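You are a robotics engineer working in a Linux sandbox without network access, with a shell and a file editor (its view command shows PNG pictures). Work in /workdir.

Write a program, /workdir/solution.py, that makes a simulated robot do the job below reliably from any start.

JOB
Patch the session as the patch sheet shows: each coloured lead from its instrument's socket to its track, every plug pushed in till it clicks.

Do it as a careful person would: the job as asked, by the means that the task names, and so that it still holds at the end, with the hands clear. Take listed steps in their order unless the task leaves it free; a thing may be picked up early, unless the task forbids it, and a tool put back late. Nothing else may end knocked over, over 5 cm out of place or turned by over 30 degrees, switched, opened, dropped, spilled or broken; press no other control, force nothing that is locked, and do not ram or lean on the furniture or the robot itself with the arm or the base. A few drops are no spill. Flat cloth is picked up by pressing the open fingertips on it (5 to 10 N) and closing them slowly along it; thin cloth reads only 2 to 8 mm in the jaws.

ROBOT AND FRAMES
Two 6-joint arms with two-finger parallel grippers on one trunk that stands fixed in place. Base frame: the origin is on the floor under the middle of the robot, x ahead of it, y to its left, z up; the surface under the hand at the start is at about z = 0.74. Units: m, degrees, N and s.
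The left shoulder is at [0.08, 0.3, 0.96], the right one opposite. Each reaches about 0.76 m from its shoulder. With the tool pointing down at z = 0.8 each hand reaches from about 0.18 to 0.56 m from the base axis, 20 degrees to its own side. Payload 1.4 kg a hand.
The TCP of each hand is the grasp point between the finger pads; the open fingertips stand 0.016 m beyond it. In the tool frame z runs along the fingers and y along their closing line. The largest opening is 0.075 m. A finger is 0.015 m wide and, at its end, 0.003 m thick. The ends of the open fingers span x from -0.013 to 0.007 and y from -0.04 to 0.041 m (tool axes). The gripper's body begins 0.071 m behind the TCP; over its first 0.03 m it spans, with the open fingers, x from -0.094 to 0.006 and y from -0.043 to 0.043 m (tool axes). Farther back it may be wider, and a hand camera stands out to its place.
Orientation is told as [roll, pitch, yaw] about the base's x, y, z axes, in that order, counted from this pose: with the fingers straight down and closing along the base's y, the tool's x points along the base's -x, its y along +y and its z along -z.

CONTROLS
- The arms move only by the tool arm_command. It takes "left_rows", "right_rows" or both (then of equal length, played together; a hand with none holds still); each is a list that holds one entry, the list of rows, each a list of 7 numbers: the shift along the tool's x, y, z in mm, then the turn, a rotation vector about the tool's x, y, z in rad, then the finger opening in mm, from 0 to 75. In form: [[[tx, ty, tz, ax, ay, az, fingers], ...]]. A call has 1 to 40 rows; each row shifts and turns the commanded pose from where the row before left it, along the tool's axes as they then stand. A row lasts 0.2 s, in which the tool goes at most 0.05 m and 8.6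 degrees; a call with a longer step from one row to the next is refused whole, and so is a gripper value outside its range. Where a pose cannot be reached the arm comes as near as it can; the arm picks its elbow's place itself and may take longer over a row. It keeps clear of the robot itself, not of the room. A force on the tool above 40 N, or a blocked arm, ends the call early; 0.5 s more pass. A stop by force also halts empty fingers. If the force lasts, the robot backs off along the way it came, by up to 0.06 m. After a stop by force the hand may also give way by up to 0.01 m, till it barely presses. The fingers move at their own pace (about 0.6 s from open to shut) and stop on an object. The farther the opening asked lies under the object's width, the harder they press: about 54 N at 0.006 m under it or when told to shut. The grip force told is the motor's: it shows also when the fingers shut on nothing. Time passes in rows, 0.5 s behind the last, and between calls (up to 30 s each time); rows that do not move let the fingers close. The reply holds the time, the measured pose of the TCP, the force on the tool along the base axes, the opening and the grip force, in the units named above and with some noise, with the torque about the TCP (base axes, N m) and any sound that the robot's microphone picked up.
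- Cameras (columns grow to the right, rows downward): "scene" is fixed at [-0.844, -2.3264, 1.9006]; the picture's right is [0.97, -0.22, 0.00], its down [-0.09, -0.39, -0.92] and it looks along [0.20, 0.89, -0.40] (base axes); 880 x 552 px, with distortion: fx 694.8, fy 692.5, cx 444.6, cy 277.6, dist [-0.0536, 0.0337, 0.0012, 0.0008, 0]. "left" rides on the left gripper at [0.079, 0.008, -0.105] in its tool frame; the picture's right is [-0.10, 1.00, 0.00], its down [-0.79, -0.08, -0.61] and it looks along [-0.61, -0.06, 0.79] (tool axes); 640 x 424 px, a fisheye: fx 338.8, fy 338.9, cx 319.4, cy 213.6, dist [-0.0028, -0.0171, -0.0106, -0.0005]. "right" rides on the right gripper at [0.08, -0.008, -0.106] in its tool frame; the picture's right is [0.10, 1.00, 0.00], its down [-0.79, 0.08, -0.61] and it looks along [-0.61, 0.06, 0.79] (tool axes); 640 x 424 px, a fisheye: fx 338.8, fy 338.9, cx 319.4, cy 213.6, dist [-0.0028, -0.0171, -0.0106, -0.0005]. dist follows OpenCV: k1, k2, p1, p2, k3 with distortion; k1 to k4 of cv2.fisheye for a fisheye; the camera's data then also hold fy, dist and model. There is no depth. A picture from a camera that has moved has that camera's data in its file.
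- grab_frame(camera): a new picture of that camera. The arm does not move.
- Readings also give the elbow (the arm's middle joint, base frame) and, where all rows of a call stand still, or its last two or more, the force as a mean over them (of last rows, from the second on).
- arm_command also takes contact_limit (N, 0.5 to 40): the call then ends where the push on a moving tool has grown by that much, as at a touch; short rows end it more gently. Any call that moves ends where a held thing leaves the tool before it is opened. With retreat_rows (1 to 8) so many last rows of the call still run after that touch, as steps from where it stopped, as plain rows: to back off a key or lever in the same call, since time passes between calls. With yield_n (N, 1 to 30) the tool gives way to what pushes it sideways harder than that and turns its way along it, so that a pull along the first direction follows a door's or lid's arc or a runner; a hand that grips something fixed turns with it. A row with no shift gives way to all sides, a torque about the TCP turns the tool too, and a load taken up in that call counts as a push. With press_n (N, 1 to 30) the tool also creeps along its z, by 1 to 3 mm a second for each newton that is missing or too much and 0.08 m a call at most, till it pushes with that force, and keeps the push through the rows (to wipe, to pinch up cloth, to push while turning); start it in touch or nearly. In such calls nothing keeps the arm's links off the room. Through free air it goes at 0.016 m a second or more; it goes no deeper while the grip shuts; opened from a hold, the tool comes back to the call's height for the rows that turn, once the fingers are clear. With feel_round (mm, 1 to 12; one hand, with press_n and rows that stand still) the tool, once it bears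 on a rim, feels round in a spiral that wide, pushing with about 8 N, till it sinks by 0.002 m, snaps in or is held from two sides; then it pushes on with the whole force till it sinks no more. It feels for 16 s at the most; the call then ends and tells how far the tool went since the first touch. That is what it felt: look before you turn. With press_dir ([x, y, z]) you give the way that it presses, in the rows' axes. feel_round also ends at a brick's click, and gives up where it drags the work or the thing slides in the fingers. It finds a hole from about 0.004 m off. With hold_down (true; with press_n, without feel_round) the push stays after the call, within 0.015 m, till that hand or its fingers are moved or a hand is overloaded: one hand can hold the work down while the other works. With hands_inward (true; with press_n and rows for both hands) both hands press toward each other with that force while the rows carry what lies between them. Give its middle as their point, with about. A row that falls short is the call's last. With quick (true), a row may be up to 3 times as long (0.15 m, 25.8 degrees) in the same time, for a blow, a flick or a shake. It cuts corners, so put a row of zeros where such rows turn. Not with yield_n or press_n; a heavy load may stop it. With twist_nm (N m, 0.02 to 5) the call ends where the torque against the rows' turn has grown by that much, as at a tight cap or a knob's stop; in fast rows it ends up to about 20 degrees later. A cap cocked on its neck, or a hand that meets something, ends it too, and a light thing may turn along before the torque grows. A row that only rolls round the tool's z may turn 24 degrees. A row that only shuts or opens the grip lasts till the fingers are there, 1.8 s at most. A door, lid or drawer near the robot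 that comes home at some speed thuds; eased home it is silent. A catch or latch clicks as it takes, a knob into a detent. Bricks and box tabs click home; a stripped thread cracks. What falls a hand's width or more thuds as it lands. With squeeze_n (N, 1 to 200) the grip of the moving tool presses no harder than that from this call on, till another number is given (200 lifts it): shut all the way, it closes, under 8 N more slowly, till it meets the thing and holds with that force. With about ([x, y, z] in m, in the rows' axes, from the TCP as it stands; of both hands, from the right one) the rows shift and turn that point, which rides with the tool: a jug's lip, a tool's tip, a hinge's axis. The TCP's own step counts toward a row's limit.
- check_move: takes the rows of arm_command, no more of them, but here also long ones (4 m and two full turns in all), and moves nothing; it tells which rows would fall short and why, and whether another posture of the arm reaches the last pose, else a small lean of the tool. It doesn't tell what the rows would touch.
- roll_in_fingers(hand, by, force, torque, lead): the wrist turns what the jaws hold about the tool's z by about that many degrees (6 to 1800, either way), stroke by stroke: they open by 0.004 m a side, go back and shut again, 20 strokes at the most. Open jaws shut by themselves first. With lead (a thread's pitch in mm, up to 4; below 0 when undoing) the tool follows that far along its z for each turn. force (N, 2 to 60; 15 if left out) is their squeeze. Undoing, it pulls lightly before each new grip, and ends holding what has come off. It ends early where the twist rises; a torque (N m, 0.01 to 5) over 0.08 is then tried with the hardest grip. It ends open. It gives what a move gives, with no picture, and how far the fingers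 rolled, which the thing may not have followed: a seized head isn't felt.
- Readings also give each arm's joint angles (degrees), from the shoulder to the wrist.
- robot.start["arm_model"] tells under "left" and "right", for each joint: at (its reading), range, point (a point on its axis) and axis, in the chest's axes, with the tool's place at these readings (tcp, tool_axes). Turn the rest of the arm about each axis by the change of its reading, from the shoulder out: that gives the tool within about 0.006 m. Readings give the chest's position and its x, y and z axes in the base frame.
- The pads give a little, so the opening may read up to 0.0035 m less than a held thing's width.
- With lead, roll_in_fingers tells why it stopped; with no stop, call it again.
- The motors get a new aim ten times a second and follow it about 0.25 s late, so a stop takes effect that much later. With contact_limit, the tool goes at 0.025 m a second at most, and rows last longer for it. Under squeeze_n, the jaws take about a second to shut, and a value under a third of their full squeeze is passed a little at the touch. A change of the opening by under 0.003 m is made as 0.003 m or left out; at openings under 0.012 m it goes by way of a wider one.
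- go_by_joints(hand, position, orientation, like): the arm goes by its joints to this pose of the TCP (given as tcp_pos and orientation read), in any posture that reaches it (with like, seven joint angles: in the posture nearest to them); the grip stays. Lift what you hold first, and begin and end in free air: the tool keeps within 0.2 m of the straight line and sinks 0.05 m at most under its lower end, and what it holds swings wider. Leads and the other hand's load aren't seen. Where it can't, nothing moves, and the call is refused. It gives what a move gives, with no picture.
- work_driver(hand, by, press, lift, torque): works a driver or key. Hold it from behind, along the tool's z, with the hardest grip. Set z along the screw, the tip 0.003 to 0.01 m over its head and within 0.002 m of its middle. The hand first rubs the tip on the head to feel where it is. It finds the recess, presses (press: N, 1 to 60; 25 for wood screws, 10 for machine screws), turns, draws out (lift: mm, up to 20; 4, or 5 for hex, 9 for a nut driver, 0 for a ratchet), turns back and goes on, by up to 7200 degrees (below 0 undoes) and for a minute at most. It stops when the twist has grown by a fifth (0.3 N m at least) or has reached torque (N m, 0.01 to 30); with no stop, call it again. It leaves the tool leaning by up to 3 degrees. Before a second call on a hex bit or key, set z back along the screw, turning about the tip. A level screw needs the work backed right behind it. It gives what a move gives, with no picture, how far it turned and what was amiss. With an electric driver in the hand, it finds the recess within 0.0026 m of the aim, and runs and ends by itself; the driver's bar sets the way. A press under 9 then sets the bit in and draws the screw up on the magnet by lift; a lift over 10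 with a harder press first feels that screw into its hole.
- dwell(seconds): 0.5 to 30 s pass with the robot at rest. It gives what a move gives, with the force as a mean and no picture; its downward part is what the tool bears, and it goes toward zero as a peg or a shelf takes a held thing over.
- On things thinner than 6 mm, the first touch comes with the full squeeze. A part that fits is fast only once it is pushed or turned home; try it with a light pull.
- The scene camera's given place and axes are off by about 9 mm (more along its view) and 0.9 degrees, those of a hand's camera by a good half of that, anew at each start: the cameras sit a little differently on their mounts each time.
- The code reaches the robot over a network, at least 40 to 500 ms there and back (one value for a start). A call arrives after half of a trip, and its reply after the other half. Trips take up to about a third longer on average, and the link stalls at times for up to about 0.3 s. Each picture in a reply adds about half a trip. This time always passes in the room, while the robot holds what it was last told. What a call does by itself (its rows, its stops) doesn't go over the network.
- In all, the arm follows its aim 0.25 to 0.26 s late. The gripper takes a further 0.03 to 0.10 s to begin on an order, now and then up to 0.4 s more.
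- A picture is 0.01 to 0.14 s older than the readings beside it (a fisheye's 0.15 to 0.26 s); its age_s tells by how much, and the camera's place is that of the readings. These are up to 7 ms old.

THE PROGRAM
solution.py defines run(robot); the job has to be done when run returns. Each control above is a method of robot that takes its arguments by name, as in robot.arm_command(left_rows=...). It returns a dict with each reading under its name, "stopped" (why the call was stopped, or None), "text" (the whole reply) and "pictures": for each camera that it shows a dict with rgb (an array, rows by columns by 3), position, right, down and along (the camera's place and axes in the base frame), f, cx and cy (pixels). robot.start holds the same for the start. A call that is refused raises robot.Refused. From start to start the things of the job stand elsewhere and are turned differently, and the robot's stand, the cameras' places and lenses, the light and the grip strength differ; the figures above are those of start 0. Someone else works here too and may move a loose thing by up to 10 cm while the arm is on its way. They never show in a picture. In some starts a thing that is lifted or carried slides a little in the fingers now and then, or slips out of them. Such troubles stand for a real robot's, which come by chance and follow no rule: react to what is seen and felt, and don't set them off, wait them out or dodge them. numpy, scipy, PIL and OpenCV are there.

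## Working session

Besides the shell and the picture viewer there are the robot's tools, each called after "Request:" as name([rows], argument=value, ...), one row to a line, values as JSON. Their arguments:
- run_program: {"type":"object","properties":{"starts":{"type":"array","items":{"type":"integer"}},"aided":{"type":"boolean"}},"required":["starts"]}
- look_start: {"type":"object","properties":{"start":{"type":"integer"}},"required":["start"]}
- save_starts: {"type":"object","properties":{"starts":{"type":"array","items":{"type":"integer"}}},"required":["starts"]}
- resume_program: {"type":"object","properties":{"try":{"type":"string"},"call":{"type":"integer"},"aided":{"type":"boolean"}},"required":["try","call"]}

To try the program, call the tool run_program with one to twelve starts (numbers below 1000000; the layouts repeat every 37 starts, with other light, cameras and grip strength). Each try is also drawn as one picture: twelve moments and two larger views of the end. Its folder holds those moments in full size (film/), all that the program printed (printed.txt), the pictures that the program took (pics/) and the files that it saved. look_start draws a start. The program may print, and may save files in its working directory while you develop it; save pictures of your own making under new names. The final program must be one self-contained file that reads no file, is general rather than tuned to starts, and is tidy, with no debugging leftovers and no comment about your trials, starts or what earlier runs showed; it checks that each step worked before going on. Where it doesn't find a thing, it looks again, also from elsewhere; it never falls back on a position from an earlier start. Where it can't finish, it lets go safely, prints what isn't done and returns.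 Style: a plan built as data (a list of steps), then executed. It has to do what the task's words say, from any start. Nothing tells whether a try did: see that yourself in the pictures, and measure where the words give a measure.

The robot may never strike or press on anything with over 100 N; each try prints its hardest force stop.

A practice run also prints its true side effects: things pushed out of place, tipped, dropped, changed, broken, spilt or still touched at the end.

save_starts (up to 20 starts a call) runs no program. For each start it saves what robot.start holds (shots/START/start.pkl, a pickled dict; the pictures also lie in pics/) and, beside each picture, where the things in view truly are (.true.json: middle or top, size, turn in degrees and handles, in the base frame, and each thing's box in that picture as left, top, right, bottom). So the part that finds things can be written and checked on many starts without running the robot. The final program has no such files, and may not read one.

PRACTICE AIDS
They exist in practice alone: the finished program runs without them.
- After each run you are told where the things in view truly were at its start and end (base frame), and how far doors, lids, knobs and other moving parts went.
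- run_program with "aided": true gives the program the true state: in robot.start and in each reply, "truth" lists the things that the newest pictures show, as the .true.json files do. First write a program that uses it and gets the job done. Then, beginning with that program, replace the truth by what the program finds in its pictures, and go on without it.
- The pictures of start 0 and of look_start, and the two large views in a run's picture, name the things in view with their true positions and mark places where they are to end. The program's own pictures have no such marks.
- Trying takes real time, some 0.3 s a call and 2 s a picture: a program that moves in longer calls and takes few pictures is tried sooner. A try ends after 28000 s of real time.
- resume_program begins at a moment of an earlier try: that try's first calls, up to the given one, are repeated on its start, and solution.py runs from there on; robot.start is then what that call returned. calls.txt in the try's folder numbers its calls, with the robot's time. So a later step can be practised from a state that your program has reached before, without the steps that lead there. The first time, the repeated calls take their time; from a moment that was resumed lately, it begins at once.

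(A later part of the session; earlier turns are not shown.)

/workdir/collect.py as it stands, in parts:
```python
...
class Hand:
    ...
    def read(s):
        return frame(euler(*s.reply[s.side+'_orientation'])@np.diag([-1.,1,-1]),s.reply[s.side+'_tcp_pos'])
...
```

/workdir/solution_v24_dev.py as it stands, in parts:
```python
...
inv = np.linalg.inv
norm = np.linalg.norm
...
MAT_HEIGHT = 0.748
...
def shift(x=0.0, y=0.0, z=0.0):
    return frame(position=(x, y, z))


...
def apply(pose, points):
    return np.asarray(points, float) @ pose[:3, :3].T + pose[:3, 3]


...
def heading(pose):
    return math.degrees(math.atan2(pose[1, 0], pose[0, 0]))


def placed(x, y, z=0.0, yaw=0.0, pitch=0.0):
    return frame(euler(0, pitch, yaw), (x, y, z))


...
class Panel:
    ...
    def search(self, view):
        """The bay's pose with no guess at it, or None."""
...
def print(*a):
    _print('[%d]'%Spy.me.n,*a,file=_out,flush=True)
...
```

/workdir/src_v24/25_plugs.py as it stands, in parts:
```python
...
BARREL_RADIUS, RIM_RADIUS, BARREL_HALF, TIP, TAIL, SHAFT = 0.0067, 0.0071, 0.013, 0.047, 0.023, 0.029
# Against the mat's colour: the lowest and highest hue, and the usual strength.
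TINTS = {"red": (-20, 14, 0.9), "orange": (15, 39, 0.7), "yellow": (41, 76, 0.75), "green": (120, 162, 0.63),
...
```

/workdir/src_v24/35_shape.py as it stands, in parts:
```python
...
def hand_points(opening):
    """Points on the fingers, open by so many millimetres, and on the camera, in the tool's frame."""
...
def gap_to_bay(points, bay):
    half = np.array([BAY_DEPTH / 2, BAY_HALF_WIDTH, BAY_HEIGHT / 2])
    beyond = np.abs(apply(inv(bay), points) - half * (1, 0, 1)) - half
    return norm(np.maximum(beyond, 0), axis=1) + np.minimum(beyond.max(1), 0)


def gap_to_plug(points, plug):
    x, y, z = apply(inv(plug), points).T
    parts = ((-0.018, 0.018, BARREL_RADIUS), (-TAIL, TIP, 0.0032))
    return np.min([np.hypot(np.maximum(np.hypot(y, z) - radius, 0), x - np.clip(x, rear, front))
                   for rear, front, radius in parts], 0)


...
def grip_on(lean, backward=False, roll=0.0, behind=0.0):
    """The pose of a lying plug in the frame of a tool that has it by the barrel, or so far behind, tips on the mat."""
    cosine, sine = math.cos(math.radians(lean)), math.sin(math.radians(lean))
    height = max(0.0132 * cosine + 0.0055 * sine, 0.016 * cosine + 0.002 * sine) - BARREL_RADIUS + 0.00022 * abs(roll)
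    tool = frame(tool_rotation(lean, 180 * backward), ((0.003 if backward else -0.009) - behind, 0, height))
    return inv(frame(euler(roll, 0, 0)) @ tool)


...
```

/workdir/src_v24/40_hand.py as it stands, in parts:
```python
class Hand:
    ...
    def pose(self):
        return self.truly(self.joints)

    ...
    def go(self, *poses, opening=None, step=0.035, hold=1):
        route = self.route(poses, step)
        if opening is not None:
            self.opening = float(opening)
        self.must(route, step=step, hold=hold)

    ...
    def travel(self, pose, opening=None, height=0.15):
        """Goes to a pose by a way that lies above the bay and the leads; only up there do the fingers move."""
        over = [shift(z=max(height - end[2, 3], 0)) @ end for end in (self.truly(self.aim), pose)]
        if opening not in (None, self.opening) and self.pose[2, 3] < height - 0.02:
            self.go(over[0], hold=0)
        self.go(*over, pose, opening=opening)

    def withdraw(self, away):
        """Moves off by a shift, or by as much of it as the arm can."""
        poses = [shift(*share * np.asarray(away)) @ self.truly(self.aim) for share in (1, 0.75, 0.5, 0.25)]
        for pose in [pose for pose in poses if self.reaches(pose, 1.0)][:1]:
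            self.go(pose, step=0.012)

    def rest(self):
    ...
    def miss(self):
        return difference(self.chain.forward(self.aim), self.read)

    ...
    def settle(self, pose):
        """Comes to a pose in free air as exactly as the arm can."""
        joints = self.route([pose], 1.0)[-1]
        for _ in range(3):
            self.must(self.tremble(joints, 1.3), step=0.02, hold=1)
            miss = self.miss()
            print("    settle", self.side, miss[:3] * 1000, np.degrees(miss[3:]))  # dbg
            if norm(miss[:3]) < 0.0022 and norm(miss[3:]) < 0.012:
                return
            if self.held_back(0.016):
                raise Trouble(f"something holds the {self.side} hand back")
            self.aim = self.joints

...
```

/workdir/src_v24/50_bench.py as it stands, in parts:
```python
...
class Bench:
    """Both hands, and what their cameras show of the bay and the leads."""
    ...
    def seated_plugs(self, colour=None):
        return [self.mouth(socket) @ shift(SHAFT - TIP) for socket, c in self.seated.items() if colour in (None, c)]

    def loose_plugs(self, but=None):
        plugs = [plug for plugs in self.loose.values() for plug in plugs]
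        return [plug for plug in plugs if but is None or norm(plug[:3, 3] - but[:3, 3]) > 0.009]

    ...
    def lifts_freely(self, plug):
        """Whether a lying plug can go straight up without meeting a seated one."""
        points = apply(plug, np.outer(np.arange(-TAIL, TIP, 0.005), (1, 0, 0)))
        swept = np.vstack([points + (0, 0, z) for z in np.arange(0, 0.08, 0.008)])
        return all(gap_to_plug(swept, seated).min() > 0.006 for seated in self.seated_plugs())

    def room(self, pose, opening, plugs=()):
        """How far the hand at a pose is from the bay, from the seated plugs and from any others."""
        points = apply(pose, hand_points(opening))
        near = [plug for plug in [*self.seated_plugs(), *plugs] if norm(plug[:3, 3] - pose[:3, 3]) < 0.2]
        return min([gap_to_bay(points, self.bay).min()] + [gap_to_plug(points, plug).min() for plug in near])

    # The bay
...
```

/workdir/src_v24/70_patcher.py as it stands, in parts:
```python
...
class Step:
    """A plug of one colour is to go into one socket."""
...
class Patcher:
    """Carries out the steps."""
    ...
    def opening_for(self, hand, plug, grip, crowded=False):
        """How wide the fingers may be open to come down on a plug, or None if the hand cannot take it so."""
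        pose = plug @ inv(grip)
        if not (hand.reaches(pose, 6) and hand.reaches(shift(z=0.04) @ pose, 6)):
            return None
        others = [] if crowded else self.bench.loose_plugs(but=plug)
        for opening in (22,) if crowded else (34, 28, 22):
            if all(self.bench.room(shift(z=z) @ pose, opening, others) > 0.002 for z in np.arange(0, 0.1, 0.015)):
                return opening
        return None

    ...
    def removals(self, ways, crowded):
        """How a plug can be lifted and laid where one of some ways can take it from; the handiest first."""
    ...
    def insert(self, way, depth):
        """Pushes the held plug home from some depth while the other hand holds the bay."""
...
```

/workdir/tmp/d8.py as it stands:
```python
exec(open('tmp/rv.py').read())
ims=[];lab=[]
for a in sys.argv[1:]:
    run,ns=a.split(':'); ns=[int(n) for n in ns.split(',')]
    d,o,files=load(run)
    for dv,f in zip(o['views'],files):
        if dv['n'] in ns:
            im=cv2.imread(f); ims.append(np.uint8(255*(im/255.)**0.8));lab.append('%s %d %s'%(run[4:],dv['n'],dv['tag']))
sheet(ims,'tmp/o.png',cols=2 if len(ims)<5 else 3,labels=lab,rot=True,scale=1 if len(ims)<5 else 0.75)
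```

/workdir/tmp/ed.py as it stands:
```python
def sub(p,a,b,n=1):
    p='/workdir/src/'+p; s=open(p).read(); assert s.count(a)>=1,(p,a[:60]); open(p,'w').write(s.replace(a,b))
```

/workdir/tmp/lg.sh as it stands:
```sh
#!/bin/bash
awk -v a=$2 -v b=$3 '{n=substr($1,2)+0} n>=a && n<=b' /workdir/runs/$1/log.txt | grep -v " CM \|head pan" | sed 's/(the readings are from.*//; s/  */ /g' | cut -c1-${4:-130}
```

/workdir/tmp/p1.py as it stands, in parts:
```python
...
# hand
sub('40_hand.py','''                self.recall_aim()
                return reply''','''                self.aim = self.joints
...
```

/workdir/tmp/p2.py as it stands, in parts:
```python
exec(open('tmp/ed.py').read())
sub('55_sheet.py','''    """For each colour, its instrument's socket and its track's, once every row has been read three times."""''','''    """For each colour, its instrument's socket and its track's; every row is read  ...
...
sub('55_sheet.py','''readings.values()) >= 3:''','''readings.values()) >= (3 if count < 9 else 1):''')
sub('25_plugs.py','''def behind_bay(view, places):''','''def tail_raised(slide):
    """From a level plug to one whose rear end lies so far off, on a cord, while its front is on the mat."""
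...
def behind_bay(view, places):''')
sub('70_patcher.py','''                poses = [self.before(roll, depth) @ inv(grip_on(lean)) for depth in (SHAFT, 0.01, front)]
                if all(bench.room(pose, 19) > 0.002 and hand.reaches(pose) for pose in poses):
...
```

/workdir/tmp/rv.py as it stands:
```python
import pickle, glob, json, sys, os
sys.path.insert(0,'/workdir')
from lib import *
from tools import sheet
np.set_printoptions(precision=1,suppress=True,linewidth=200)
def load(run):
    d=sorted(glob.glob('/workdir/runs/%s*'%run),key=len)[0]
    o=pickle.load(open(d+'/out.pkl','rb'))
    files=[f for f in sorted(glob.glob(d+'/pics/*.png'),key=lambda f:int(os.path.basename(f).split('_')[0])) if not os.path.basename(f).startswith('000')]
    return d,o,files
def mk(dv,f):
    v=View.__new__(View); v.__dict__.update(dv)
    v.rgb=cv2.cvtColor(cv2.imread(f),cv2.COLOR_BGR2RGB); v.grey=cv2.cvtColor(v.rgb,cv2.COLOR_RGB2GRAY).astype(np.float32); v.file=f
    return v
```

View /workdir/tmp/o.png

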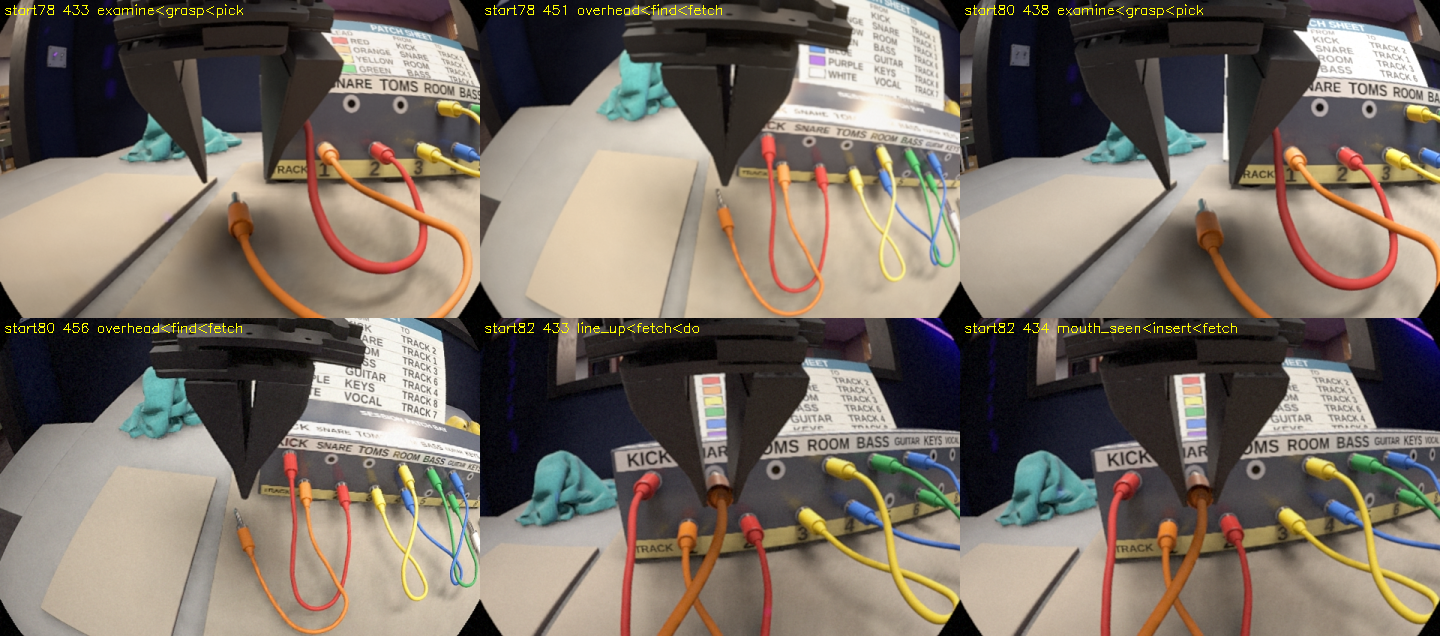

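```bash
cd /workdir && tmp/lg.sh 026_start86 284 296 120 | grep -v " bay \|F *[0-9]* p"; echo; tmp/lg.sh 026_start86 340 420 120 | grep -v " bay \|F *[0-9]* p\|lower\|shut\|depth_in"; echo; tmp/lg.sh 026_start86 478 560 120 | grep -v " bay \|F *[0-9]* p\|depth_in"
```

```text
[285] found yellow 1 [(-70, 184, 39)] [0.57]
[285] yellow plug into instrument socket 4 right 40 0 -0.017 opening 34 lane None (-70, 184, 39)
[287] examine 0.64 [-0.8 0.1 0.7] free 0.66 [-0.8 0.1 0.5] [39.2 -2.8]
[288] settle right [-0.7 0.6 -1.4] [-0.2 -0.1 0. ]
[289] lower 4.2 [-0.1 0.6 -1.1] [-1. -0. 0.]
[290] lower 2.8 [ 0.4 1. -1.2] [-0. -0. 1.]
[291] lower 1.4 [0.6 1.9 0. ] [-1. -2. 4.]
[292] lower 0.0 [0.9 1.9 1.1] [-5. -4. 10.]
[293] shut 0.0141 4.4 [-3. -2. 8.] 840.7
[294] !! stopped in row 3 (right hand): the force on the tool passed its limit at 40 N 
[294] shut 0.0129 50.8 [-1. 0. 1.] 842.1
[294] picked 0.0129 [ 2.5 -2.8 -1.2]
[296] slide [-3. 0.3 1.4] 3.67 3.67

[340] slide [0. 0. 0.4] 3.42 3.42
[341] slide [ 0. -0.4 0. ] 3.47 3.47
[341] holder right 0.02 50 40 0.023
[345] hold 6 [ 1.2 -0.2 1.5] [0. 0.3 6.2]
[346] hold 21.0 [-2.5 -0.4 -2.1] [ 0.6 0.6 21.4]
[347] slide [ 3. -0.3 -0.6] 3.35 3.35
[348] settle left [ 0.1 0.5 -0.3] [0.2 0.2 0.1]
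[365] red plug into instrument socket 1: the left arm does not reach that far
[374] found red 1 [(-67, 278, 53)] [0.71]
[374] red plug into instrument socket 1 right 40 0 -0.017 opening 34 lane None (-67, 278, 53)
[376] examine 0.63 [ 0.4 -0.4 -0.8] free 0.66 [ 0.9 0.1 -1. ] [54.6 -3.6]
[377] settle right [0.8 0.5 1. ] [-0.2 -0. -0. ]
[383] picked 0.0129 [-0.8 -0. 0.1]
[385] slide [ 6. 0.5 -1.2] 3.14 3.14
[386] slide [ 6. 0.5 -1.2] 3.09 3.09
[387] red plug into instrument socket 1: the free hand cannot hold the bay
[405] found red 1 [(-52, 191, 23)] [0.64]
[405] red plug into instrument socket 1 left 40 0 -0.017 opening 34 lane None (-52, 191, 23)
[410] examine 0.76 [-3.9 -0.5 2.4] free 0.77 [-3.8 -0.5 2.4] [23.2 -1.2]
[411] settle left [0.5 0.1 0.2] [-0.3 -0.1 -0. ]
[417] picked 0.0133 [ 1.8 -1.8 -0.1]
[419] slide [ 0. -0.4 0. ] 3.48 3.48
[420] slide [ 0. -0.4 0. ] 3.62 3.62
[420] holder right 0.1 50 40 0.021

[488] found orange 1 [(-72, 211, 3)] [0.75]
[488] orange plug into instrument socket 2 rearrange right (-72, 211, 3) to (-58, 231, 0) lane None
[490] examine 0.79 [ 1.1 -0.6 -1.2] free 0.8 [ 2.5 -0.6 -3. ] [ 4.2 -2.5]
[491] settle right [5.8 1.6 7.7] [-0.5 -1.9 -0.2]
[492] settle right [5.1 1.2 2.5] [ 0. -1.6 -0.1]
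[493] settle right [4.4 1.4 1.3] [ 0.1 -1.3 -0.1]
[494] !! stopped in row 7 (right hand): the force on the tool passed its limit at 40 N 
[494] orange plug into instrument socket 2: the right arm stopped: stopped in row 7 (right hand): the force on the tool 
[503] found orange 1 [(-72, 210, 3)] [0.8]
[503] orange plug into instrument socket 2 rearrange right (-72, 210, 3) to (-57, 231, 0) lane None
[505] examine 0.83 [-0. 0.4 -0.2] free 0.84 [-0.5 0.4 0.4] [3.7 2.3]
[506] settle right [ 1. -3.5 -1.3] [-1.1 -0.1 -0.7]
[507] settle right [ 0.6 -2.6 -0.3] [-0.5 -0.5 -0. ]
[508] settle right [-0.3 -2.2 0.4] [-0.5 0. -0.3]
[509] lower 4.2 [ 1.6 -2.8 1.4] [-10. -3. 28.]
[510] shut 0.0137 5.2 [-10. -6. 30.] 1482.4
[511] !! stopped in row 2 (right hand): the force on the tool passed its limit at 47 N 
[511] shut 0.0 39.3 [-7. -3. 20.] 1483.7
[511] picked 0.0 [ 5.2 23. 8.1]
[513] orange plug into instrument socket 2: the fingers did not close on the plug's barrel
[514] resync right [ 10.1 -2.1 -18.9 37.8 17.7 19. ]
[522] found orange 1 [(-68, 206, 14)] [0.73]
[522] orange plug into instrument socket 2 left 32 0 -0.017 opening 34 lane None (-68, 206, 14)
[527] examine 0.75 [0.7 0.3 0.1] free 0.76 [0.8 0.3 0.1] [14.4 -1.3]
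[528] settle left [-1.4 4.7 4.9] [ 1.2 -0.4 -0.1]
[529] settle left [-0.5 3.4 2.4] [ 0.6 -0.7 0.4]
[530] settle left [-0.5 3.7 2.1] [ 1.1 0.2 -0. ]
[531] lower 4.2 [1.7 2.9 4.4] [-9. 6. 17.]
[532] !! stopped in row 1 (left hand): the held thing left the tool; the commanded pose is now the measured one
[532] shut 0.0 15.6 [-4. 0. 5.] 1543.1
[533] shut 0.0 16.3 [-3. 1. 6.] 1544.6
[533] picked 0.0 [ 9.5 15.6 8.8]
[535] orange plug into instrument socket 2: the fingers did not close on the plug's barrel
[544] found orange 1 [(-64, 206, 17)] [0.65]
[544] orange plug into instrument socket 2 left 40 0 -0.017 opening 34 lane None (-64, 206, 17)
[549] examine 0.77 [-0.5 -0. 0.7] free 0.8 [-0.1 -0. -0.1] [16.8 -5.1]
[550] settle left [2.1 1.2 1.4] [ 0.2 -0.7 0.1]
[551] settle left [-1.1 0.4 -1.3] [ 0.2 0.3 -0.1]
[552] lower 4.2 [-0.1 -0.1 2.2] [-4. 3. 8.]
[553] shut 0.0137 6.6 [-3. -1. 3.] 1602.5
[554] shut 0.0129 49.1 [-1. -2. 5.] 1604.0
[554] picked 0.0129 [1.1 6.1 3.9]
[555] tug [-2.7 -1.7 -5.7] [ 1. -2. -0.]
[556] tug [-2.3 -1. -6.1] [ 0. -0. 0.]
[557] tug [-1.5 -0.3 -6.2] [-0. -0. -1.]
[558] tug [-1.1 0. -6.2] [-1. 1. -0.]
[559] tug [-0.4 0. -7.2] [ 0. -0. 0.]
[560] tug [ 0.2 -0.1 -3.7] [ 0. 2. -0.]
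```

```bash
cd /workdir && python3 tmp/d8.py 026_start86:488,490,505,522,527,549; tmp/lg.sh 026_start86 348 366 120 | head -30;  tmp/lg.sh 026_start96 270 290 120 | tail -22
```

```text
[348] settle left [ 0.1 0.5 -0.3] [0.2 0.2 0.1]
[349] F 2 p 0.0 [2.8 2.7 0.1] [ 0.3 -0.6 0.3] [-1. 1. -2.] 
[350] F 2 p 0.0 [ 9.3 4. -0.7] [ 0.6 -0.4 0.3] [-2. 4. -1.] 
[351] F 4 p 0.2 [12.4 4. -0.4] [0.3 0.4 0. ] [-4. 3. 0.] 
[352] F 4 p 0.0 [13.3 4.2 -0.8] [ 0.4 0.4 -0.3] [-6. 2. 0.] 
[353] F 7 p-0.2 [18.2 4. -0.6] [-0.5 -0.3 0.4] [-5. -0. -2.] 
[354] F 8 p-0.1 [19.6 4.8 -1.1] [-0. 0.1 0.1] [-10. 2. -0.] 
[355] F11 p-0.1 [21.1 4.3 0.1] [-0.6 0.2 0.2] [-11. -2. 1.] 
[356] F14 p-0.2 [22. 5.8 -1.4] [-0. 0.3 0.2] [-17. 2. -1.] 
[357] F17 p-0.3 [23.7 6.7 -1.2] [-0.2 0.3 0.4] [-18. 2. 0.] 
[358] F20 p-0.4 [32.1 6. -0.3] [-1.1 -0.7 0.8] [-16. -3. -3.] 
[359] F20 p-0.1 [34.1 6.8 -1.7] [-0.6 0.4 0.6] [-21. 1. -2.] SNAP
[365] red plug into instrument socket 1: the left arm does not reach that far
[273] hold 6 [1.5 0.1 1. ] [-0.7 0.5 7.5]
[274] hold 21.0 [-1.8 -0.4 -3.4] [ 0.9 0.3 21.1]
[275] bay True [-1.5 -1.4 0.2] [ 0.3 -0.2 -0.2] 24
[275] slide [ 0. -0.4 0.4] 3.6 3.6
[276] settle left [-0.3 0.8 0.7] [-0.1 0.1 -0.3]
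[277] F 2 p 0.0 [4.7 2.1 1.6] [-0.3 -1.2 0.4] [ 1. -4. -1.] 
[278] F 2 p 0.0 [11.4 4.1 -1.2] [ 0.2 -0.6 0.3] [-1. 2. -3.] 
[279] F 4 p 0.2 [18.8 4.5 -1.3] [-0. -0.2 0.1] [-2. 1. -3.] 
[280] F 8 p 0.3 [23.1 5.6 -1.6] [-0.4 0. 0.3] [-6. 2. -3.] 
[281] F 8 p 0.3 [24.3 5.4 -1.5] [-0.4 0.6 0.2] [-8. 1. -2.] 
[282] F11 p 0.1 [30.6 5. -0.5] [-0.8 -0.3 0.4] [-8. -2. -2.] 
[283] F11 p 0.2 [34. 5.9 -2. ] [-0.9 0.2 0.4] [-10. 1. -2.] SNAP
[289] yellow plug into instrument socket 4: the left arm does not reach that far
```

View /workdir/tmp/o.png

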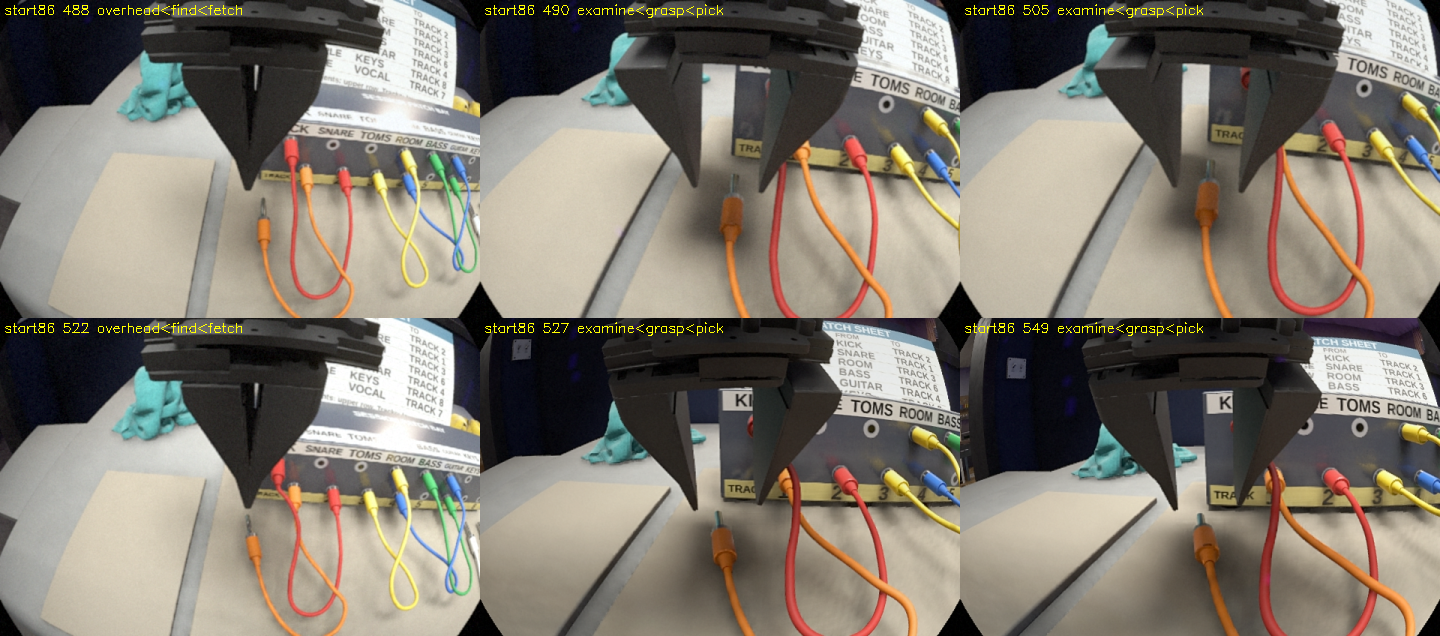

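```bash
cd /workdir && cat > tmp/p3.py <<'EOF'
exec(open('tmp/ed.py').read())
sub('35_shape.py','''def gap_to_plug(points, plug):
    x, y, z = apply(inv(plug), points).T
    parts = ((-0.018, 0.018, BARREL_RADIUS), (-TAIL, TIP, 0.0032))
''','''def gap_to_plug(points, plug, cord=0.0):
    """How far points are from a plug and from the first stretch of its cord."""
    x, y, z = apply(inv(plug), points).T
    parts = ((-0.018, 0.018, BARREL_RADIUS), (-TAIL - cord, TIP, 0.0032))
''')
sub('50_bench.py','''    def room(self, pose, opening, plugs=()):
        """How far the hand at a pose is from the bay, from the seated plugs and from any others."""
        points = apply(pose, hand_points(opening))
        near = [plug for plug in [*self.seated_plugs(), *plugs] if norm(plug[:3, 3] - pose[:3, 3]) < 0.2]
        return min([gap_to_bay(points, self.bay).min()] + [gap_to_plug(points, plug).min() for plug in near])
''','''    def room(self, pose, opening, plugs=(), cord=0.0):
        """How far the hand at a pose is from the bay, the seated plugs with so much of their cords, and any others."""
        points = apply(pose, hand_points(opening))
        near = [(plug, cord) for plug in self.seated_plugs()] + [(plug, 0.0) for plug in plugs]
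        gaps = [gap_to_plug(points, *each).min() for each in near if norm(each[0][:3, 3] - pose[:3, 3]) < 0.2]
        return min([gap_to_bay(points, self.bay).min(), *gaps])
''')
sub('70_patcher.py','''        others = [] if crowded else self.bench.loose_plugs(but=plug)
        for opening in (22,) if crowded else (34, 28, 22):
            if all(self.bench.room(shift(z=z) @ pose, opening, others) > 0.002 for z in np.arange(0, 0.1, 0.015)):
''','''        others = [] if crowded else self.bench.loose_plugs(but=plug)
        cord = 0.0 if crowded or len(self.sources) > 1 else STIFF_CORD
        for opening in (22,) if crowded else (34, 28, 22):
            if all(self.bench.room(shift(z=z) @ pose, opening, others, cord) > 0.002 for z in np.arange(0, 0.1, 0.015)):
''')
sub('25_plugs.py','''# Against the mat's colour''','''STIFF_CORD = 0.025
# Against the mat's colour''')
sub('40_hand.py','''            self.go(over[0], hold=0)
''','''            self.withdraw((0, 0, height - self.pose[2, 3]), 0.035)
''')
sub('40_hand.py','''    def withdraw(self, away):''','''    def withdraw(self, away, step=0.012):''')
sub('40_hand.py','''            self.go(pose, step=0.012)
''','''            self.go(pose, step=step)
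''')
sub('40_hand.py','''            print("    settle", self.side, miss[:3] * 1000, np.degrees(miss[3:]))  # dbg''','''            print("    settle", self.side, miss[:3] * 1000, np.degrees(miss[3:]), self.load[:3].round())  # dbg''')
EOF
python3 tmp/p3.py; ls shots | head -50 | tr '\n' ' '
cat > tmp/mock.py <<'EOF'
import pickle,sys,types,time
sys.path.insert(0,'/workdir')
import lib
from lib import *
lib.print=lambda *a:None
def fmt(p): return (round(p[0,3]*1000),round(p[1,3]*1000),round(heading(p)))
lib.fmt=fmt
def mock(x,y):
    r=types.SimpleNamespace(start=pickle.load(open('/workdir/shots/0/start.pkl','rb')),Refused=Exception)
    b=Bench(r)
    for h in(b.left,b.right): h.stand=inv(placed(x,y,MAT_HEIGHT,0))
    return b
ORDER=[('green',13),('green',4),('blue',11),('blue',5),('yellow',10),('yellow',3),('red',9),('red',0),('orange',8),('orange',1),('white',14),('white',7),('purple',15),('purple',6)]
def choice(x,y,k,plug):
    b=mock(x,y); p=Patcher(b); b.seated={s:c for c,s in ORDER[:k]}; p.step=Step(*ORDER[k])
    P=placed(plug[0]/1e3,plug[1]/1e3,BARREL_RADIUS,plug[2]); b.loose[p.step.colour]=[P]
    ways=p.ways((40,36,32,28),p.FRONTS)
    for way in ways if b.lifts_freely(P) else ():
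        o=p.opening_for(way.hand,P,grip_on(way.lean))
        if o: return 'direct %s lean %d open %d'%(way.hand.side,way.lean,o)
    for wanted,crowded in itertools.product(([w for w in ways if w.lean>35],ways),(False,True)):
        for hand,pl,grip,opening,place,lane in p.removals(wanted,crowded):
            t=inv(grip)[:3,2]
            return 'rearr %s crowded %s z %s open %d to %s -> %s'%(hand.side,crowded,t.round(2),opening,fmt(place),[p.opening_for(w.hand,place,grip_on(w.lean)) for w in ways[:2]])
    return 'tow'
EOF
cat > tmp/i1.py <<'EOF'
exec(open('tmp/mock.py').read())
for xy in ((0.5,-0.21),(0.41,-0.31),(0.41,-0.26),(0.41,-0.11)):
    print(xy)
    for plug in ((-72,211,3),(-64,206,17),(-65,218,5),(-83,227,15),(-61,230,17),(-43,221,4),(-58,231,0)):
        r=[]
        for c in (0,0.025):
            lib.STIFF_CORD=c; r.append(choice(*xy,9,plug))
        print('  ',plug,r[0],'|||',r[1] if r[1]!=r[0] else 'same')
EOF
python3 tmp/i1.py; grep -h "orange plug into instrument socket 2 .*(" runs/02[356]_*/log.txt | grep -v ": " | cut -d' ' -f8- | awk '{printf "%s; ", $0}' | sed 's/lane None//g; s/opening/o/g; s/ -0.017//g'
```

```text
0 1 10 11 12 13 14 15 16 17 18 19 2 20 21 22 23 24 25 26 27 28 29 3 30 31 32 33 34 35 36 4 5 6 7 8 9 (0.5, -0.21)
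   (-72, 211, 3) direct left lean 40 open 34 ||| rearr right crowded False z [ 0.57 -0.21 -0.79] open 34 to (-64, 230, 0) -> [None, None]
   (-64, 206, 17) direct left lean 40 open 34 ||| rearr right crowded True z [ 0.57  0.   -0.82] open 22 to (-64, 230, 0) -> [None, None]
   (-65, 218, 5) direct left lean 40 open 34 ||| rearr right crowded False z [ 0.57 -0.21 -0.79] open 34 to (-64, 230, 0) -> [None, None]
   (-83, 227, 15) direct left lean 40 open 34 ||| same
   (-61, 230, 17) direct left lean 40 open 34 ||| direct left lean 40 open 22
   (-43, 221, 4) rearr right crowded False z [ 0.57 -0.21 -0.79] open 34 to (-64, 230, 0) -> [None, None] ||| same
   (-58, 231, 0) direct left lean 40 open 34 ||| same
(0.41, -0.31)
   (-72, 211, 3) direct left lean 40 open 34 ||| rearr right crowded False z [ 0.57 -0.21 -0.79] open 34 to (-64, 230, 0) -> [None, None]
   (-64, 206, 17) direct left lean 40 open 34 ||| rearr right crowded True z [ 0.57  0.   -0.82] open 22 to (-64, 230, 0) -> [None, None]
   (-65, 218, 5) direct left lean 40 open 34 ||| rearr right crowded False z [ 0.57 -0.21 -0.79] open 34 to (-64, 230, 0) -> [None, None]
   (-83, 227, 15) direct left lean 28 open 34 ||| same
   (-61, 230, 17) direct left lean 40 open 34 ||| direct left lean 40 open 22
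   (-43, 221, 4) rearr right crowded False z [ 0.57 -0.21 -0.79] open 34 to (-64, 230, 0) -> [None, None] ||| same
   (-58, 231, 0) direct left lean 40 open 34 ||| same
(0.41, -0.26)
   (-72, 211, 3) direct left lean 40 open 34 ||| rearr right crowded False z [ 0.57 -0.21 -0.79] open 34 to (-64, 230, 0) -> [None, None]
   (-64, 206, 17) direct left lean 40 open 34 ||| rearr right crowded True z [ 0.57  0.   -0.82] open 22 to (-64, 230, 0) -> [None, None]
   (-65, 218, 5) direct left lean 40 open 34 ||| rearr right crowded False z [ 0.57 -0.21 -0.79] open 34 to (-64, 230, 0) -> [None, None]
   (-83, 227, 15) direct left lean 28 open 34 ||| same
   (-61, 230, 17) direct left lean 40 open 34 ||| direct left lean 40 open 22
   (-43, 221, 4) rearr right crowded False z [ 0.57 -0.21 -0.79] open 34 to (-64, 230, 0) -> [None, None] ||| same
   (-58, 231, 0) direct left lean 40 open 34 ||| same
(0.41, -0.11)
   (-72, 211, 3) direct left lean 40 open 34 ||| rearr right crowded False z [ 0.57 -0.21 -0.79] open 34 to (-64, 230, 0) -> [None, None]
   (-64, 206, 17) direct left lean 40 open 34 ||| rearr right crowded True z [ 0.57  0.   -0.82] open 22 to (-64, 230, 0) -> [None, None]
   (-65, 218, 5) direct left lean 40 open 34 ||| rearr right crowded False z [ 0.57 -0.21 -0.79] open 34 to (-64, 230, 0) -> [None, None]
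   (-83, 227, 15) direct left lean 28 open 34 ||| same
   (-61, 230, 17) direct left lean 40 open 34 ||| direct left lean 40 open 22
   (-43, 221, 4) rearr right crowded False z [ 0.57 -0.21 -0.79] open 34 to (-64, 230, 0) -> [None, None] ||| same
   (-58, 231, 0) direct left lean 40 open 34 ||| same
left 40 -12 o 34  (-94, 226, 17); left 40 -12 o 34  (-73, 236, 29); left 40 0 o 34  (-53, 216, 6); left 28 -12 o 34  (-71, 213, 2); tow right 35 False 0 34 (-51, 196, 0) 0.23; rearrange right (15, 250, -3) to (-57, 230, -1) ; tow right 45 False 0.042 34 (31, 243, -17) 0.23; tow right 45 False 0.014 34 (-6, 257, -25) 0.23; left 40 0 o 34  (-37, 258, 9); left 40 0 o 34  (-50, 246, 24); left 40 0 o 34  (-50, 248, 26); left 40 0 o 34  (-49, 245, 16); left 40 0 o 34  (-58, 245, 10); left 40 0 o 34  (-53, 242, 19); left 40 0 o 34  (-50, 247, 13); left 40 0 o 34  (-72, 269, 9); left 40 0 o 34  (-59, 232, 4); right 28 0 o 34  (-71, 234, 12); left 40 0 o 34  (-66, 232, 6); left 40 0 o 34  (-61, 246, 18); left 40 0 o 34  (-83, 244, 35); left 40 0 o 34  (-47, 227, 15); rearrange right (-73, 222, 7) to (-59, 231, 0) ; left 40 0 o 34  (-55, 235, 13); left 40 0 o 34  (-85, 225, 15); rearrange right (-43, 221, 4) to (-61, 231, 0) ; left 36 0 o 34  (-59, 222, 4); left 40 0 o 34  (-56, 229, 7); left 40 0 -0.012 o 34  (-57, 228, 8); left 40 0 o 34  (-57, 229, 7); left 40 0 o 34  (-56, 229, 7); rearrange right (-91, 131, -5) to (-62, 122, -60) ; left 40 0 o 34  (-52, 117, -17); left 40 0 o 34  (-52, 116, -17); left 40 0 o 34  (-53, 116, -17); left 40 0 o 34  (-67, 233, 42); left 40 0 o 34  (-59, 245, 57); left 36 0 o 34  (-63, 219, 3); left 40 0 -0.012 o 34  (-54, 221, 4); left 40 0 o 34  (-53, 220, 4); left 36 0 o 34  (-57, 223, 0); left 40 -12 o 34  (-56, 223, 2); left 40 0 o 34  (-83, 227,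 15); left 40 0 o 34  (-61, 230, 17); left 40 0 o 34  (-83, 224, 17); left 40 0 o 34  (-65, 230, 21); left 40 0 o 34  (-82, 225, 14); left 40 0 o 34  (-85, 231, 20); left 40 0 o 34  (-55, 233, 9); left 40 0 o 34  (-78, 235, 28); left 40 0 o 22  (-42, 226, 4); left 40 0 o 34  (-60, 222, 3); rearrange right (-72, 211, 3) to (-58, 231, 0) ; rearrange right (-72, 210, 3) to (-57, 231, 0) ; left 32 0 o 34  (-68, 206, 14); left 40 0 o 34  (-64, 206, 17); left 40 0 o 34  (-79, 238, 31); left 36 0 o 34  (-61, 217, 6); 
```

```bash
cd /workdir && python3 - <<'EOF'
import re,glob
for d in sorted(glob.glob('runs/02[356]_*')):
    L=open(d+'/log.txt').read().split('\n')
    for i,l in enumerate(L):
        if re.search(r'orange plug into instrument socket 2 (left|right|rearr)',l):
            x,y,h=map(int,re.search(r'\((-?\d+), (-?\d+), (-?\d+)\)',l).groups())
            if y>232 or y<190: continue
            bay=[m for m in L[:i] if ' bay True' in m][-1]; bx,by=map(float,re.findall(r'-?\d+\.?\d*',bay.split('True')[1])[:2])
            seg=[]
            for m in L[i+1:i+25]:
                seg.append(m)
                if 'picked' in m or 'socket 2:' in m: break
            st=[re.sub(r' +',' ',re.search(r'\[([^\]]*)\] \[',m.split('settle')[1]).group(1)) for m in seg if 'settle' in m]
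            lo=[re.sub(r' +',' ',m.split(']',1)[1]) for m in seg if 'lower' in m or 'creep' in m][-1:]
            print(d[5:8],d[14:],l.split('socket 2')[1].split('opening')[0].split('(')[0],(round(x-bx),round(y-by),h),'|',st[:1],len(st),lo,seg[-1].split(']',1)[1][:22])
EOF
```

```text
023 1  left 40 -12 -0.017  (-97, 226, 17) | [' 0.7 -0.3 1.2'] 1 [' creep [1.1 0.1 1.8] [-0. 0. -0.]']    picked 0.0059 [ 1. 
023 10  left 40 0 -0.017  (-56, 216, 6) | ['3. 5.3 1.7'] 3 [' creep [ 4.7 -0. 6. ] [-11. 10. 22.]']    picked 0.013 [ 5.1 
023 12  left 28 -12 -0.017  (-75, 212, 2) | ['-2.3 7.3 0. '] 3 [' creep [1.4 2.3 4.5] [-6. 6. 10.]']    picked 0.0133 [3.6 
023 16  left 40 0 -0.017  (-62, 232, 4) | ['-2.1 -0.1 -1.7'] 2 [' creep [ 1.4 -0.3 1.4] [-2. -0. 5.]']    picked 0.0135 [ 1.4
023 3  left 40 0 -0.017  (-69, 232, 6) | ['-0.3 0.7 1.6'] 1 [' creep [-1.8 0.5 1.6] [-0. 0. 1.]']    picked 0.0129 [-0.4
023 48  left 40 0 -0.017  (-50, 228, 15) | ['-0.6 0.8 -0.7'] 1 [' creep [1. 0.7 0.6] [-1. 2. 2.]']    picked 0.0132 [ 1. 
025 12  rearrange right  (-77, 221, 7) | ['0.9 1.3 0.2'] 1 [' lower 0.0 [ 1.8 1.6 -0.2] [ 0. -0. -0.]']    picked 0.013 [ 1.1 
025 44  left 40 0 -0.017  (-88, 224, 15) | [' 0.1 -0.7 1.3'] 1 [' lower 0.0 [-0.7 -0.3 1.7] [ 0. 1. -0.]']    picked 0.013 [ 0.  
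025 47  rearrange right  (-45, 220, 4) | ['0.3 1.5 1.4'] 1 [' lower 0.0 [0.1 2. 2.2] [ 0. -1. 0.]']    picked 0.0128 [ 1.1
025 47  left 36 0 -0.017  (-61, 221, 4) | ['-2.4 1.6 -0.6'] 3 [' lower 0.0 [1.2 0.4 1.6] [-4. 3. 6.]']    picked 0.0133 [ 3.5
025 47  left 40 0 -0.017  (-60, 229, 7) | [] 0 []  orange plug into inst
025 47  left 40 0 -0.012  (-61, 228, 8) | [] 0 []  orange plug into inst
025 47  left 40 0 -0.017  (-61, 229, 7) | [] 0 []  orange plug into inst
025 47  left 40 0 -0.017  (-60, 229, 7) | ['-2.3 -8.6 6.6'] 2 [' lower 0.0 [ 0.9 -1. 1.6] [-2. 0. 6.]']    picked 0.0133 [ 1.4
025 59  left 36 0 -0.017  (-66, 218, 3) | ['-1.4 2.9 -0.5'] 3 [' lower 1.4 [2.5 1.3 2.2] [-7. 4. 8.]']    picked 0.0132 [ 4.6
025 63  left 40 0 -0.012  (-57, 221, 4) | [] 0 []  orange plug into inst
025 63  left 40 0 -0.017  (-56, 220, 4) | ['-1.5 0.7 -3.3'] 2 [' lower 0.0 [1.4 0.3 3.1] [-4. 3. 3.]']    picked 0.0132 [1.7 
026 100  left 36 0 -0.017  (-61, 223, 0) | ['-1.6 -0. 0.5'] 1 [' lower 0.0 [-1.2 1.6 1.3] [-0. 1. 1.]']    picked 0.0129 [-0.4
026 71  left 40 -12 -0.017  (-61, 223, 2) | [' 0.5 -0.8 2. '] 1 [' lower 0.0 [-0.3 0.1 1.5] [-1. 1. -0.]']    picked 0.0128 [1.  
026 78  left 40 0 -0.017  (-87, 227, 15) | [' 0.2 -0.3 -1.1'] 1 [' lower 0.0 [ 2.1 -1. 0.5] [-2. -0. 6.]']    picked 0.0068 [ 2.7
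026 78  left 40 0 -0.017  (-65, 230, 17) | [' 0.8 0.6 -2. '] 2 [' lower 0.0 [ 0.6 -1.1 1.2] [-1. 0. 4.]']    picked 0.0129 [0.7 
026 80  left 40 0 -0.017  (-88, 225, 17) | ['-0.5 0.2 -2. '] 1 [' lower 0.0 [ 2.6 -1.9 1.4] [ 0. -1. 3.]']    picked 0.0072 [ 1.9
026 80  left 40 0 -0.017  (-70, 231, 21) | [' 0.7 -0.2 -0.3'] 1 [' lower 0.0 [1.3 0.3 1. ] [-1. 1. 1.]']    picked 0.0132 [ 0.8
026 81  left 40 0 -0.017  (-85, 225, 14) | ['-1.5 0.4 1.1'] 1 [' lower 0.0 [-1.6 0.9 1.4] [-1. 1. 2.]']    picked 0.0134 [-0.5
026 82  left 40 0 -0.017  (-89, 229, 20) | [' 0.8 -0.4 -1.1'] 1 [' lower 0.0 [ 1.7 -0.4 1.8] [ 0. -1. 0.]']    picked 0.0129 [ 2.1
026 84  left 40 0 -0.017  (-45, 226, 4) | ['-0.5 -0.5 1.1'] 1 [' lower 0.0 [1.2 0.2 2. ] [-0. 1. 1.]']    picked 0.0132 [1.1 
026 85  left 40 0 -0.017  (-62, 222, 3) | ['-0.6 2.6 -0.4'] 3 [' lower 0.0 [1.6 1.1 2. ] [-2. 2. 3.]']    picked 0.0128 [ 3.4
026 86  rearrange right  (-77, 210, 3) | ['5.8 1.6 7.7'] 3 []  orange plug into inst
026 86  rearrange right  (-77, 209, 3) | [' 1. -3.5 -1.3'] 3 [' lower 4.2 [ 1.6 -2.8 1.4] [-10. -3. 28.]']    picked 0.0 [ 5.2 23
026 86  left 32 0 -0.017  (-73, 205, 14) | ['-1.4 4.7 4.9'] 3 [' lower 4.2 [1.7 2.9 4.4] [-9. 6. 17.]']    picked 0.0 [ 9.5 15
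026 86  left 40 0 -0.017  (-69, 205, 17) | ['2.1 1.2 1.4'] 2 [' lower 4.2 [-0.1 -0.1 2.2] [-4. 3. 8.]']    picked 0.0129 [1.1 
026 96  left 36 0 -0.017  (-63, 216, 6) | ['-0.8 5.3 -0.9'] 3 [' lower 4.2 [1.5 2.1 1.7] [-5. 6. 7.]']    picked 0.0133 [5.1 
```

```bash
cd /workdir && cat > tmp/j1.py <<'EOF'
import re,glob,sys
import numpy as np
for d in sorted(glob.glob('runs/%s_*'%sys.argv[1])):
    L=open(d+'/log.txt').read().split('\n')
    ov=[l for l in L if ' overview ' in l]
    if not ov: continue
    O=eval(ov[0].split('overview ')[1]); seen=set(); msg=[]
    for l in L:
        m=re.search(r'found (\w+) (\d+) (\[.*?\]) \[',l)
        if m and m.group(1) not in seen:
            c=m.group(1); seen.add(c); F=eval(m.group(3))
            if not F or not O[c]: msg.append((c,O[c],F)); continue
            e=max(min(np.hypot(f[0]-o[0],f[1]-o[1]) for o in O[c]) for f in F)
            if e>9: msg.append((c,O[c],F))
        if 'not where it was' in l or 'slipped' in l: msg.append(l)
    print(d[5:],msg)
EOF
python3 tmp/j1.py '02[356]'
```

```text
023_start1 []
023_start10 [('yellow', [(-72, 143, -1), (-73, 187, 0)], [(-72, 193, -1), (-72, 163, 9)])]
023_start12 ['[956] red plug into instrument socket 1: the red plug is not where it was']
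023_start16 []
023_start22 []
023_start3 []
023_start41 []
023_start48 []
025_start12 []
025_start44 []
025_start47 []
025_start49 []
025_start55 []
025_start59 []
025_start63 []
026_start100 []
026_start71 []
026_start78 []
026_start80 []
026_start81 [('yellow', [(-73, 192, 0)], [(-72, 192, 0), (-72, 149, 0)])]
026_start82 []
026_start83 []
026_start84 []
026_start85 []
026_start86 []
026_start90 []
026_start96 []
```

```bash
cd /workdir && for d in runs/026_*; do echo -n "${d:14} "; grep " overview " $d/log.txt | sed "s/.*overview //; s/[' ]//g; s/red/r/; s/orange/o/; s/yellow/y/; s/green/g/; s/blue/b/; s/purple/p/; s/white/w/"; done; grep -c . runs/026_start86/printed.txt
```

```text
100 {r:[(-65,304,0),(-64,348,0)],o:[(-14,-309,0),(-14,-265,0)],y:[(-73,146,-2),(-73,191,3)],g:[(-74,-94,0),(-74,-50,0)],b:[(-61,395,0),(-61,439,-1)],p:[(-13,-360,-1),(-13,-404,0)],w:[(-73,-193,0),(-72,-149,1)]}
71 {r:[(-23,299,-6),(-20,343,-7)],o:[(-12,-309,0),(-12,-265,-1)],y:[(-74,147,-1),(-74,191,0)],g:[(-73,-94,1),(-73,-50,-1)],b:[(-14,391,-5),(-9,435,-4)],p:[(-11,-360,0),(-11,-404,0)],w:[(-71,-193,3),(-71,-149,0)]}
78 {r:[(-35,294,-1),(-33,337,-2)],o:[(-14,-308,0),(-13,-264,0)],y:[(-72,192,0),(-72,148,0)],g:[(-74,-94,1),(-74,-51,0)],b:[(-31,386,-2),(-29,430,-1)],p:[(-13,-359,0),(-12,-403,0)],w:[(-73,-193,-1),(-73,-149,1)]}
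80 {r:[(-35,300,-2),(-33,344,-2)],o:[(-16,-309,0),(-15,-266,1)],y:[(-74,188,0),(-74,145,1)],g:[(-76,-97,-1),(-76,-54,-1)],b:[(-29,392,-2),(-27,436,-2)],p:[(-14,-404,0),(-14,-360,0)],w:[(-74,-195,0),(-74,-151,-1)]}
81 {r:[(-12,283,1),(-13,326,-1)],o:[(-14,-307,0),(-14,-264,0)],y:[(-73,192,0)],g:[(-75,-94,0),(-75,-50,0)],b:[(-11,375,0),(-11,419,1)],p:[(-13,-358,0),(-12,-402,0)],w:[(-73,-192,0),(-73,-148,0)]}
82 {r:[(-28,286,-1),(-28,330,0)],o:[(-13,-309,0),(-13,-265,0)],y:[(-74,147,0),(-74,190,0)],g:[(-74,-95,1),(-75,-52,-2)],b:[(-26,378,1),(-26,422,1)],p:[(-12,-360,0),(-11,-405,-1)],w:[(-72,-194,1),(-73,-150,0)]}
83 {r:[(-11,309,2),(-12,353,1)],o:[(-13,-308,0),(-13,-264,0)],y:[(-73,191,2),(-72,147,0)],g:[(-74,-93,0),(-74,-49,0)],b:[(-12,402,2),(-12,446,1)],p:[(-12,-403,0),(-12,-359,0)],w:[(-72,-192,1),(-72,-148,0)]}
84 {r:[(-40,296,3),(-42,340,5)],o:[(-16,-308,0),(-16,-265,0)],y:[(-73,145,0),(-74,190,0)],g:[(-76,-95,1),(-77,-52,-1)],b:[(-46,389,3),(-48,433,3)],p:[(-14,-359,0),(-13,-403,0)],w:[(-74,-150,0),(-75,-194,0)]}
85 {r:[(-18,289,-2),(-17,333,-2)],o:[(-15,-309,0),(-15,-265,1)],y:[(-72,193,0),(-72,149,0)],g:[(-76,-96,2),(-77,-53,0)],b:[(-14,380,-1),(-13,424,-2)],p:[(-14,-360,0),(-13,-404,0)],w:[(-74,-195,0),(-75,-151,1)]}
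86 {r:[(-32,299,1),(-33,342,-1)],o:[(-15,-308,-1),(-15,-264,0)],y:[(-72,148,1),(-72,192,0)],g:[(-75,-93,1),(-75,-50,0)],b:[(-33,391,2),(-33,435,2)],p:[(-13,-359,-1),(-15,-402,1)],w:[(-73,-193,1),(-73,-148,1)]}
90 {r:[(-41,296,-5),(-37,340,-6)],o:[(-14,-308,0),(-14,-264,-1)],y:[(-71,147,0),(-71,191,1)],g:[(-75,-94,0),(-76,-50,-2)],b:[(-32,389,-5),(-28,433,-5)],p:[(-13,-359,-1),(-12,-403,0)],w:[(-73,-149,0),(-73,-193,0)]}
96 {r:[(-28,292,-2),(-26,336,-3)],o:[(-16,-310,-1),(-16,-266,-1)],y:[(-73,147,0),(-72,191,-1)],g:[(-76,-97,0),(-77,-54,-3)],b:[(-23,384,-1),(-21,428,-1)],p:[(-14,-405,0),(-15,-361,-1)],w:[(-75,-195,1),(-75,-151,1)]}
0
```

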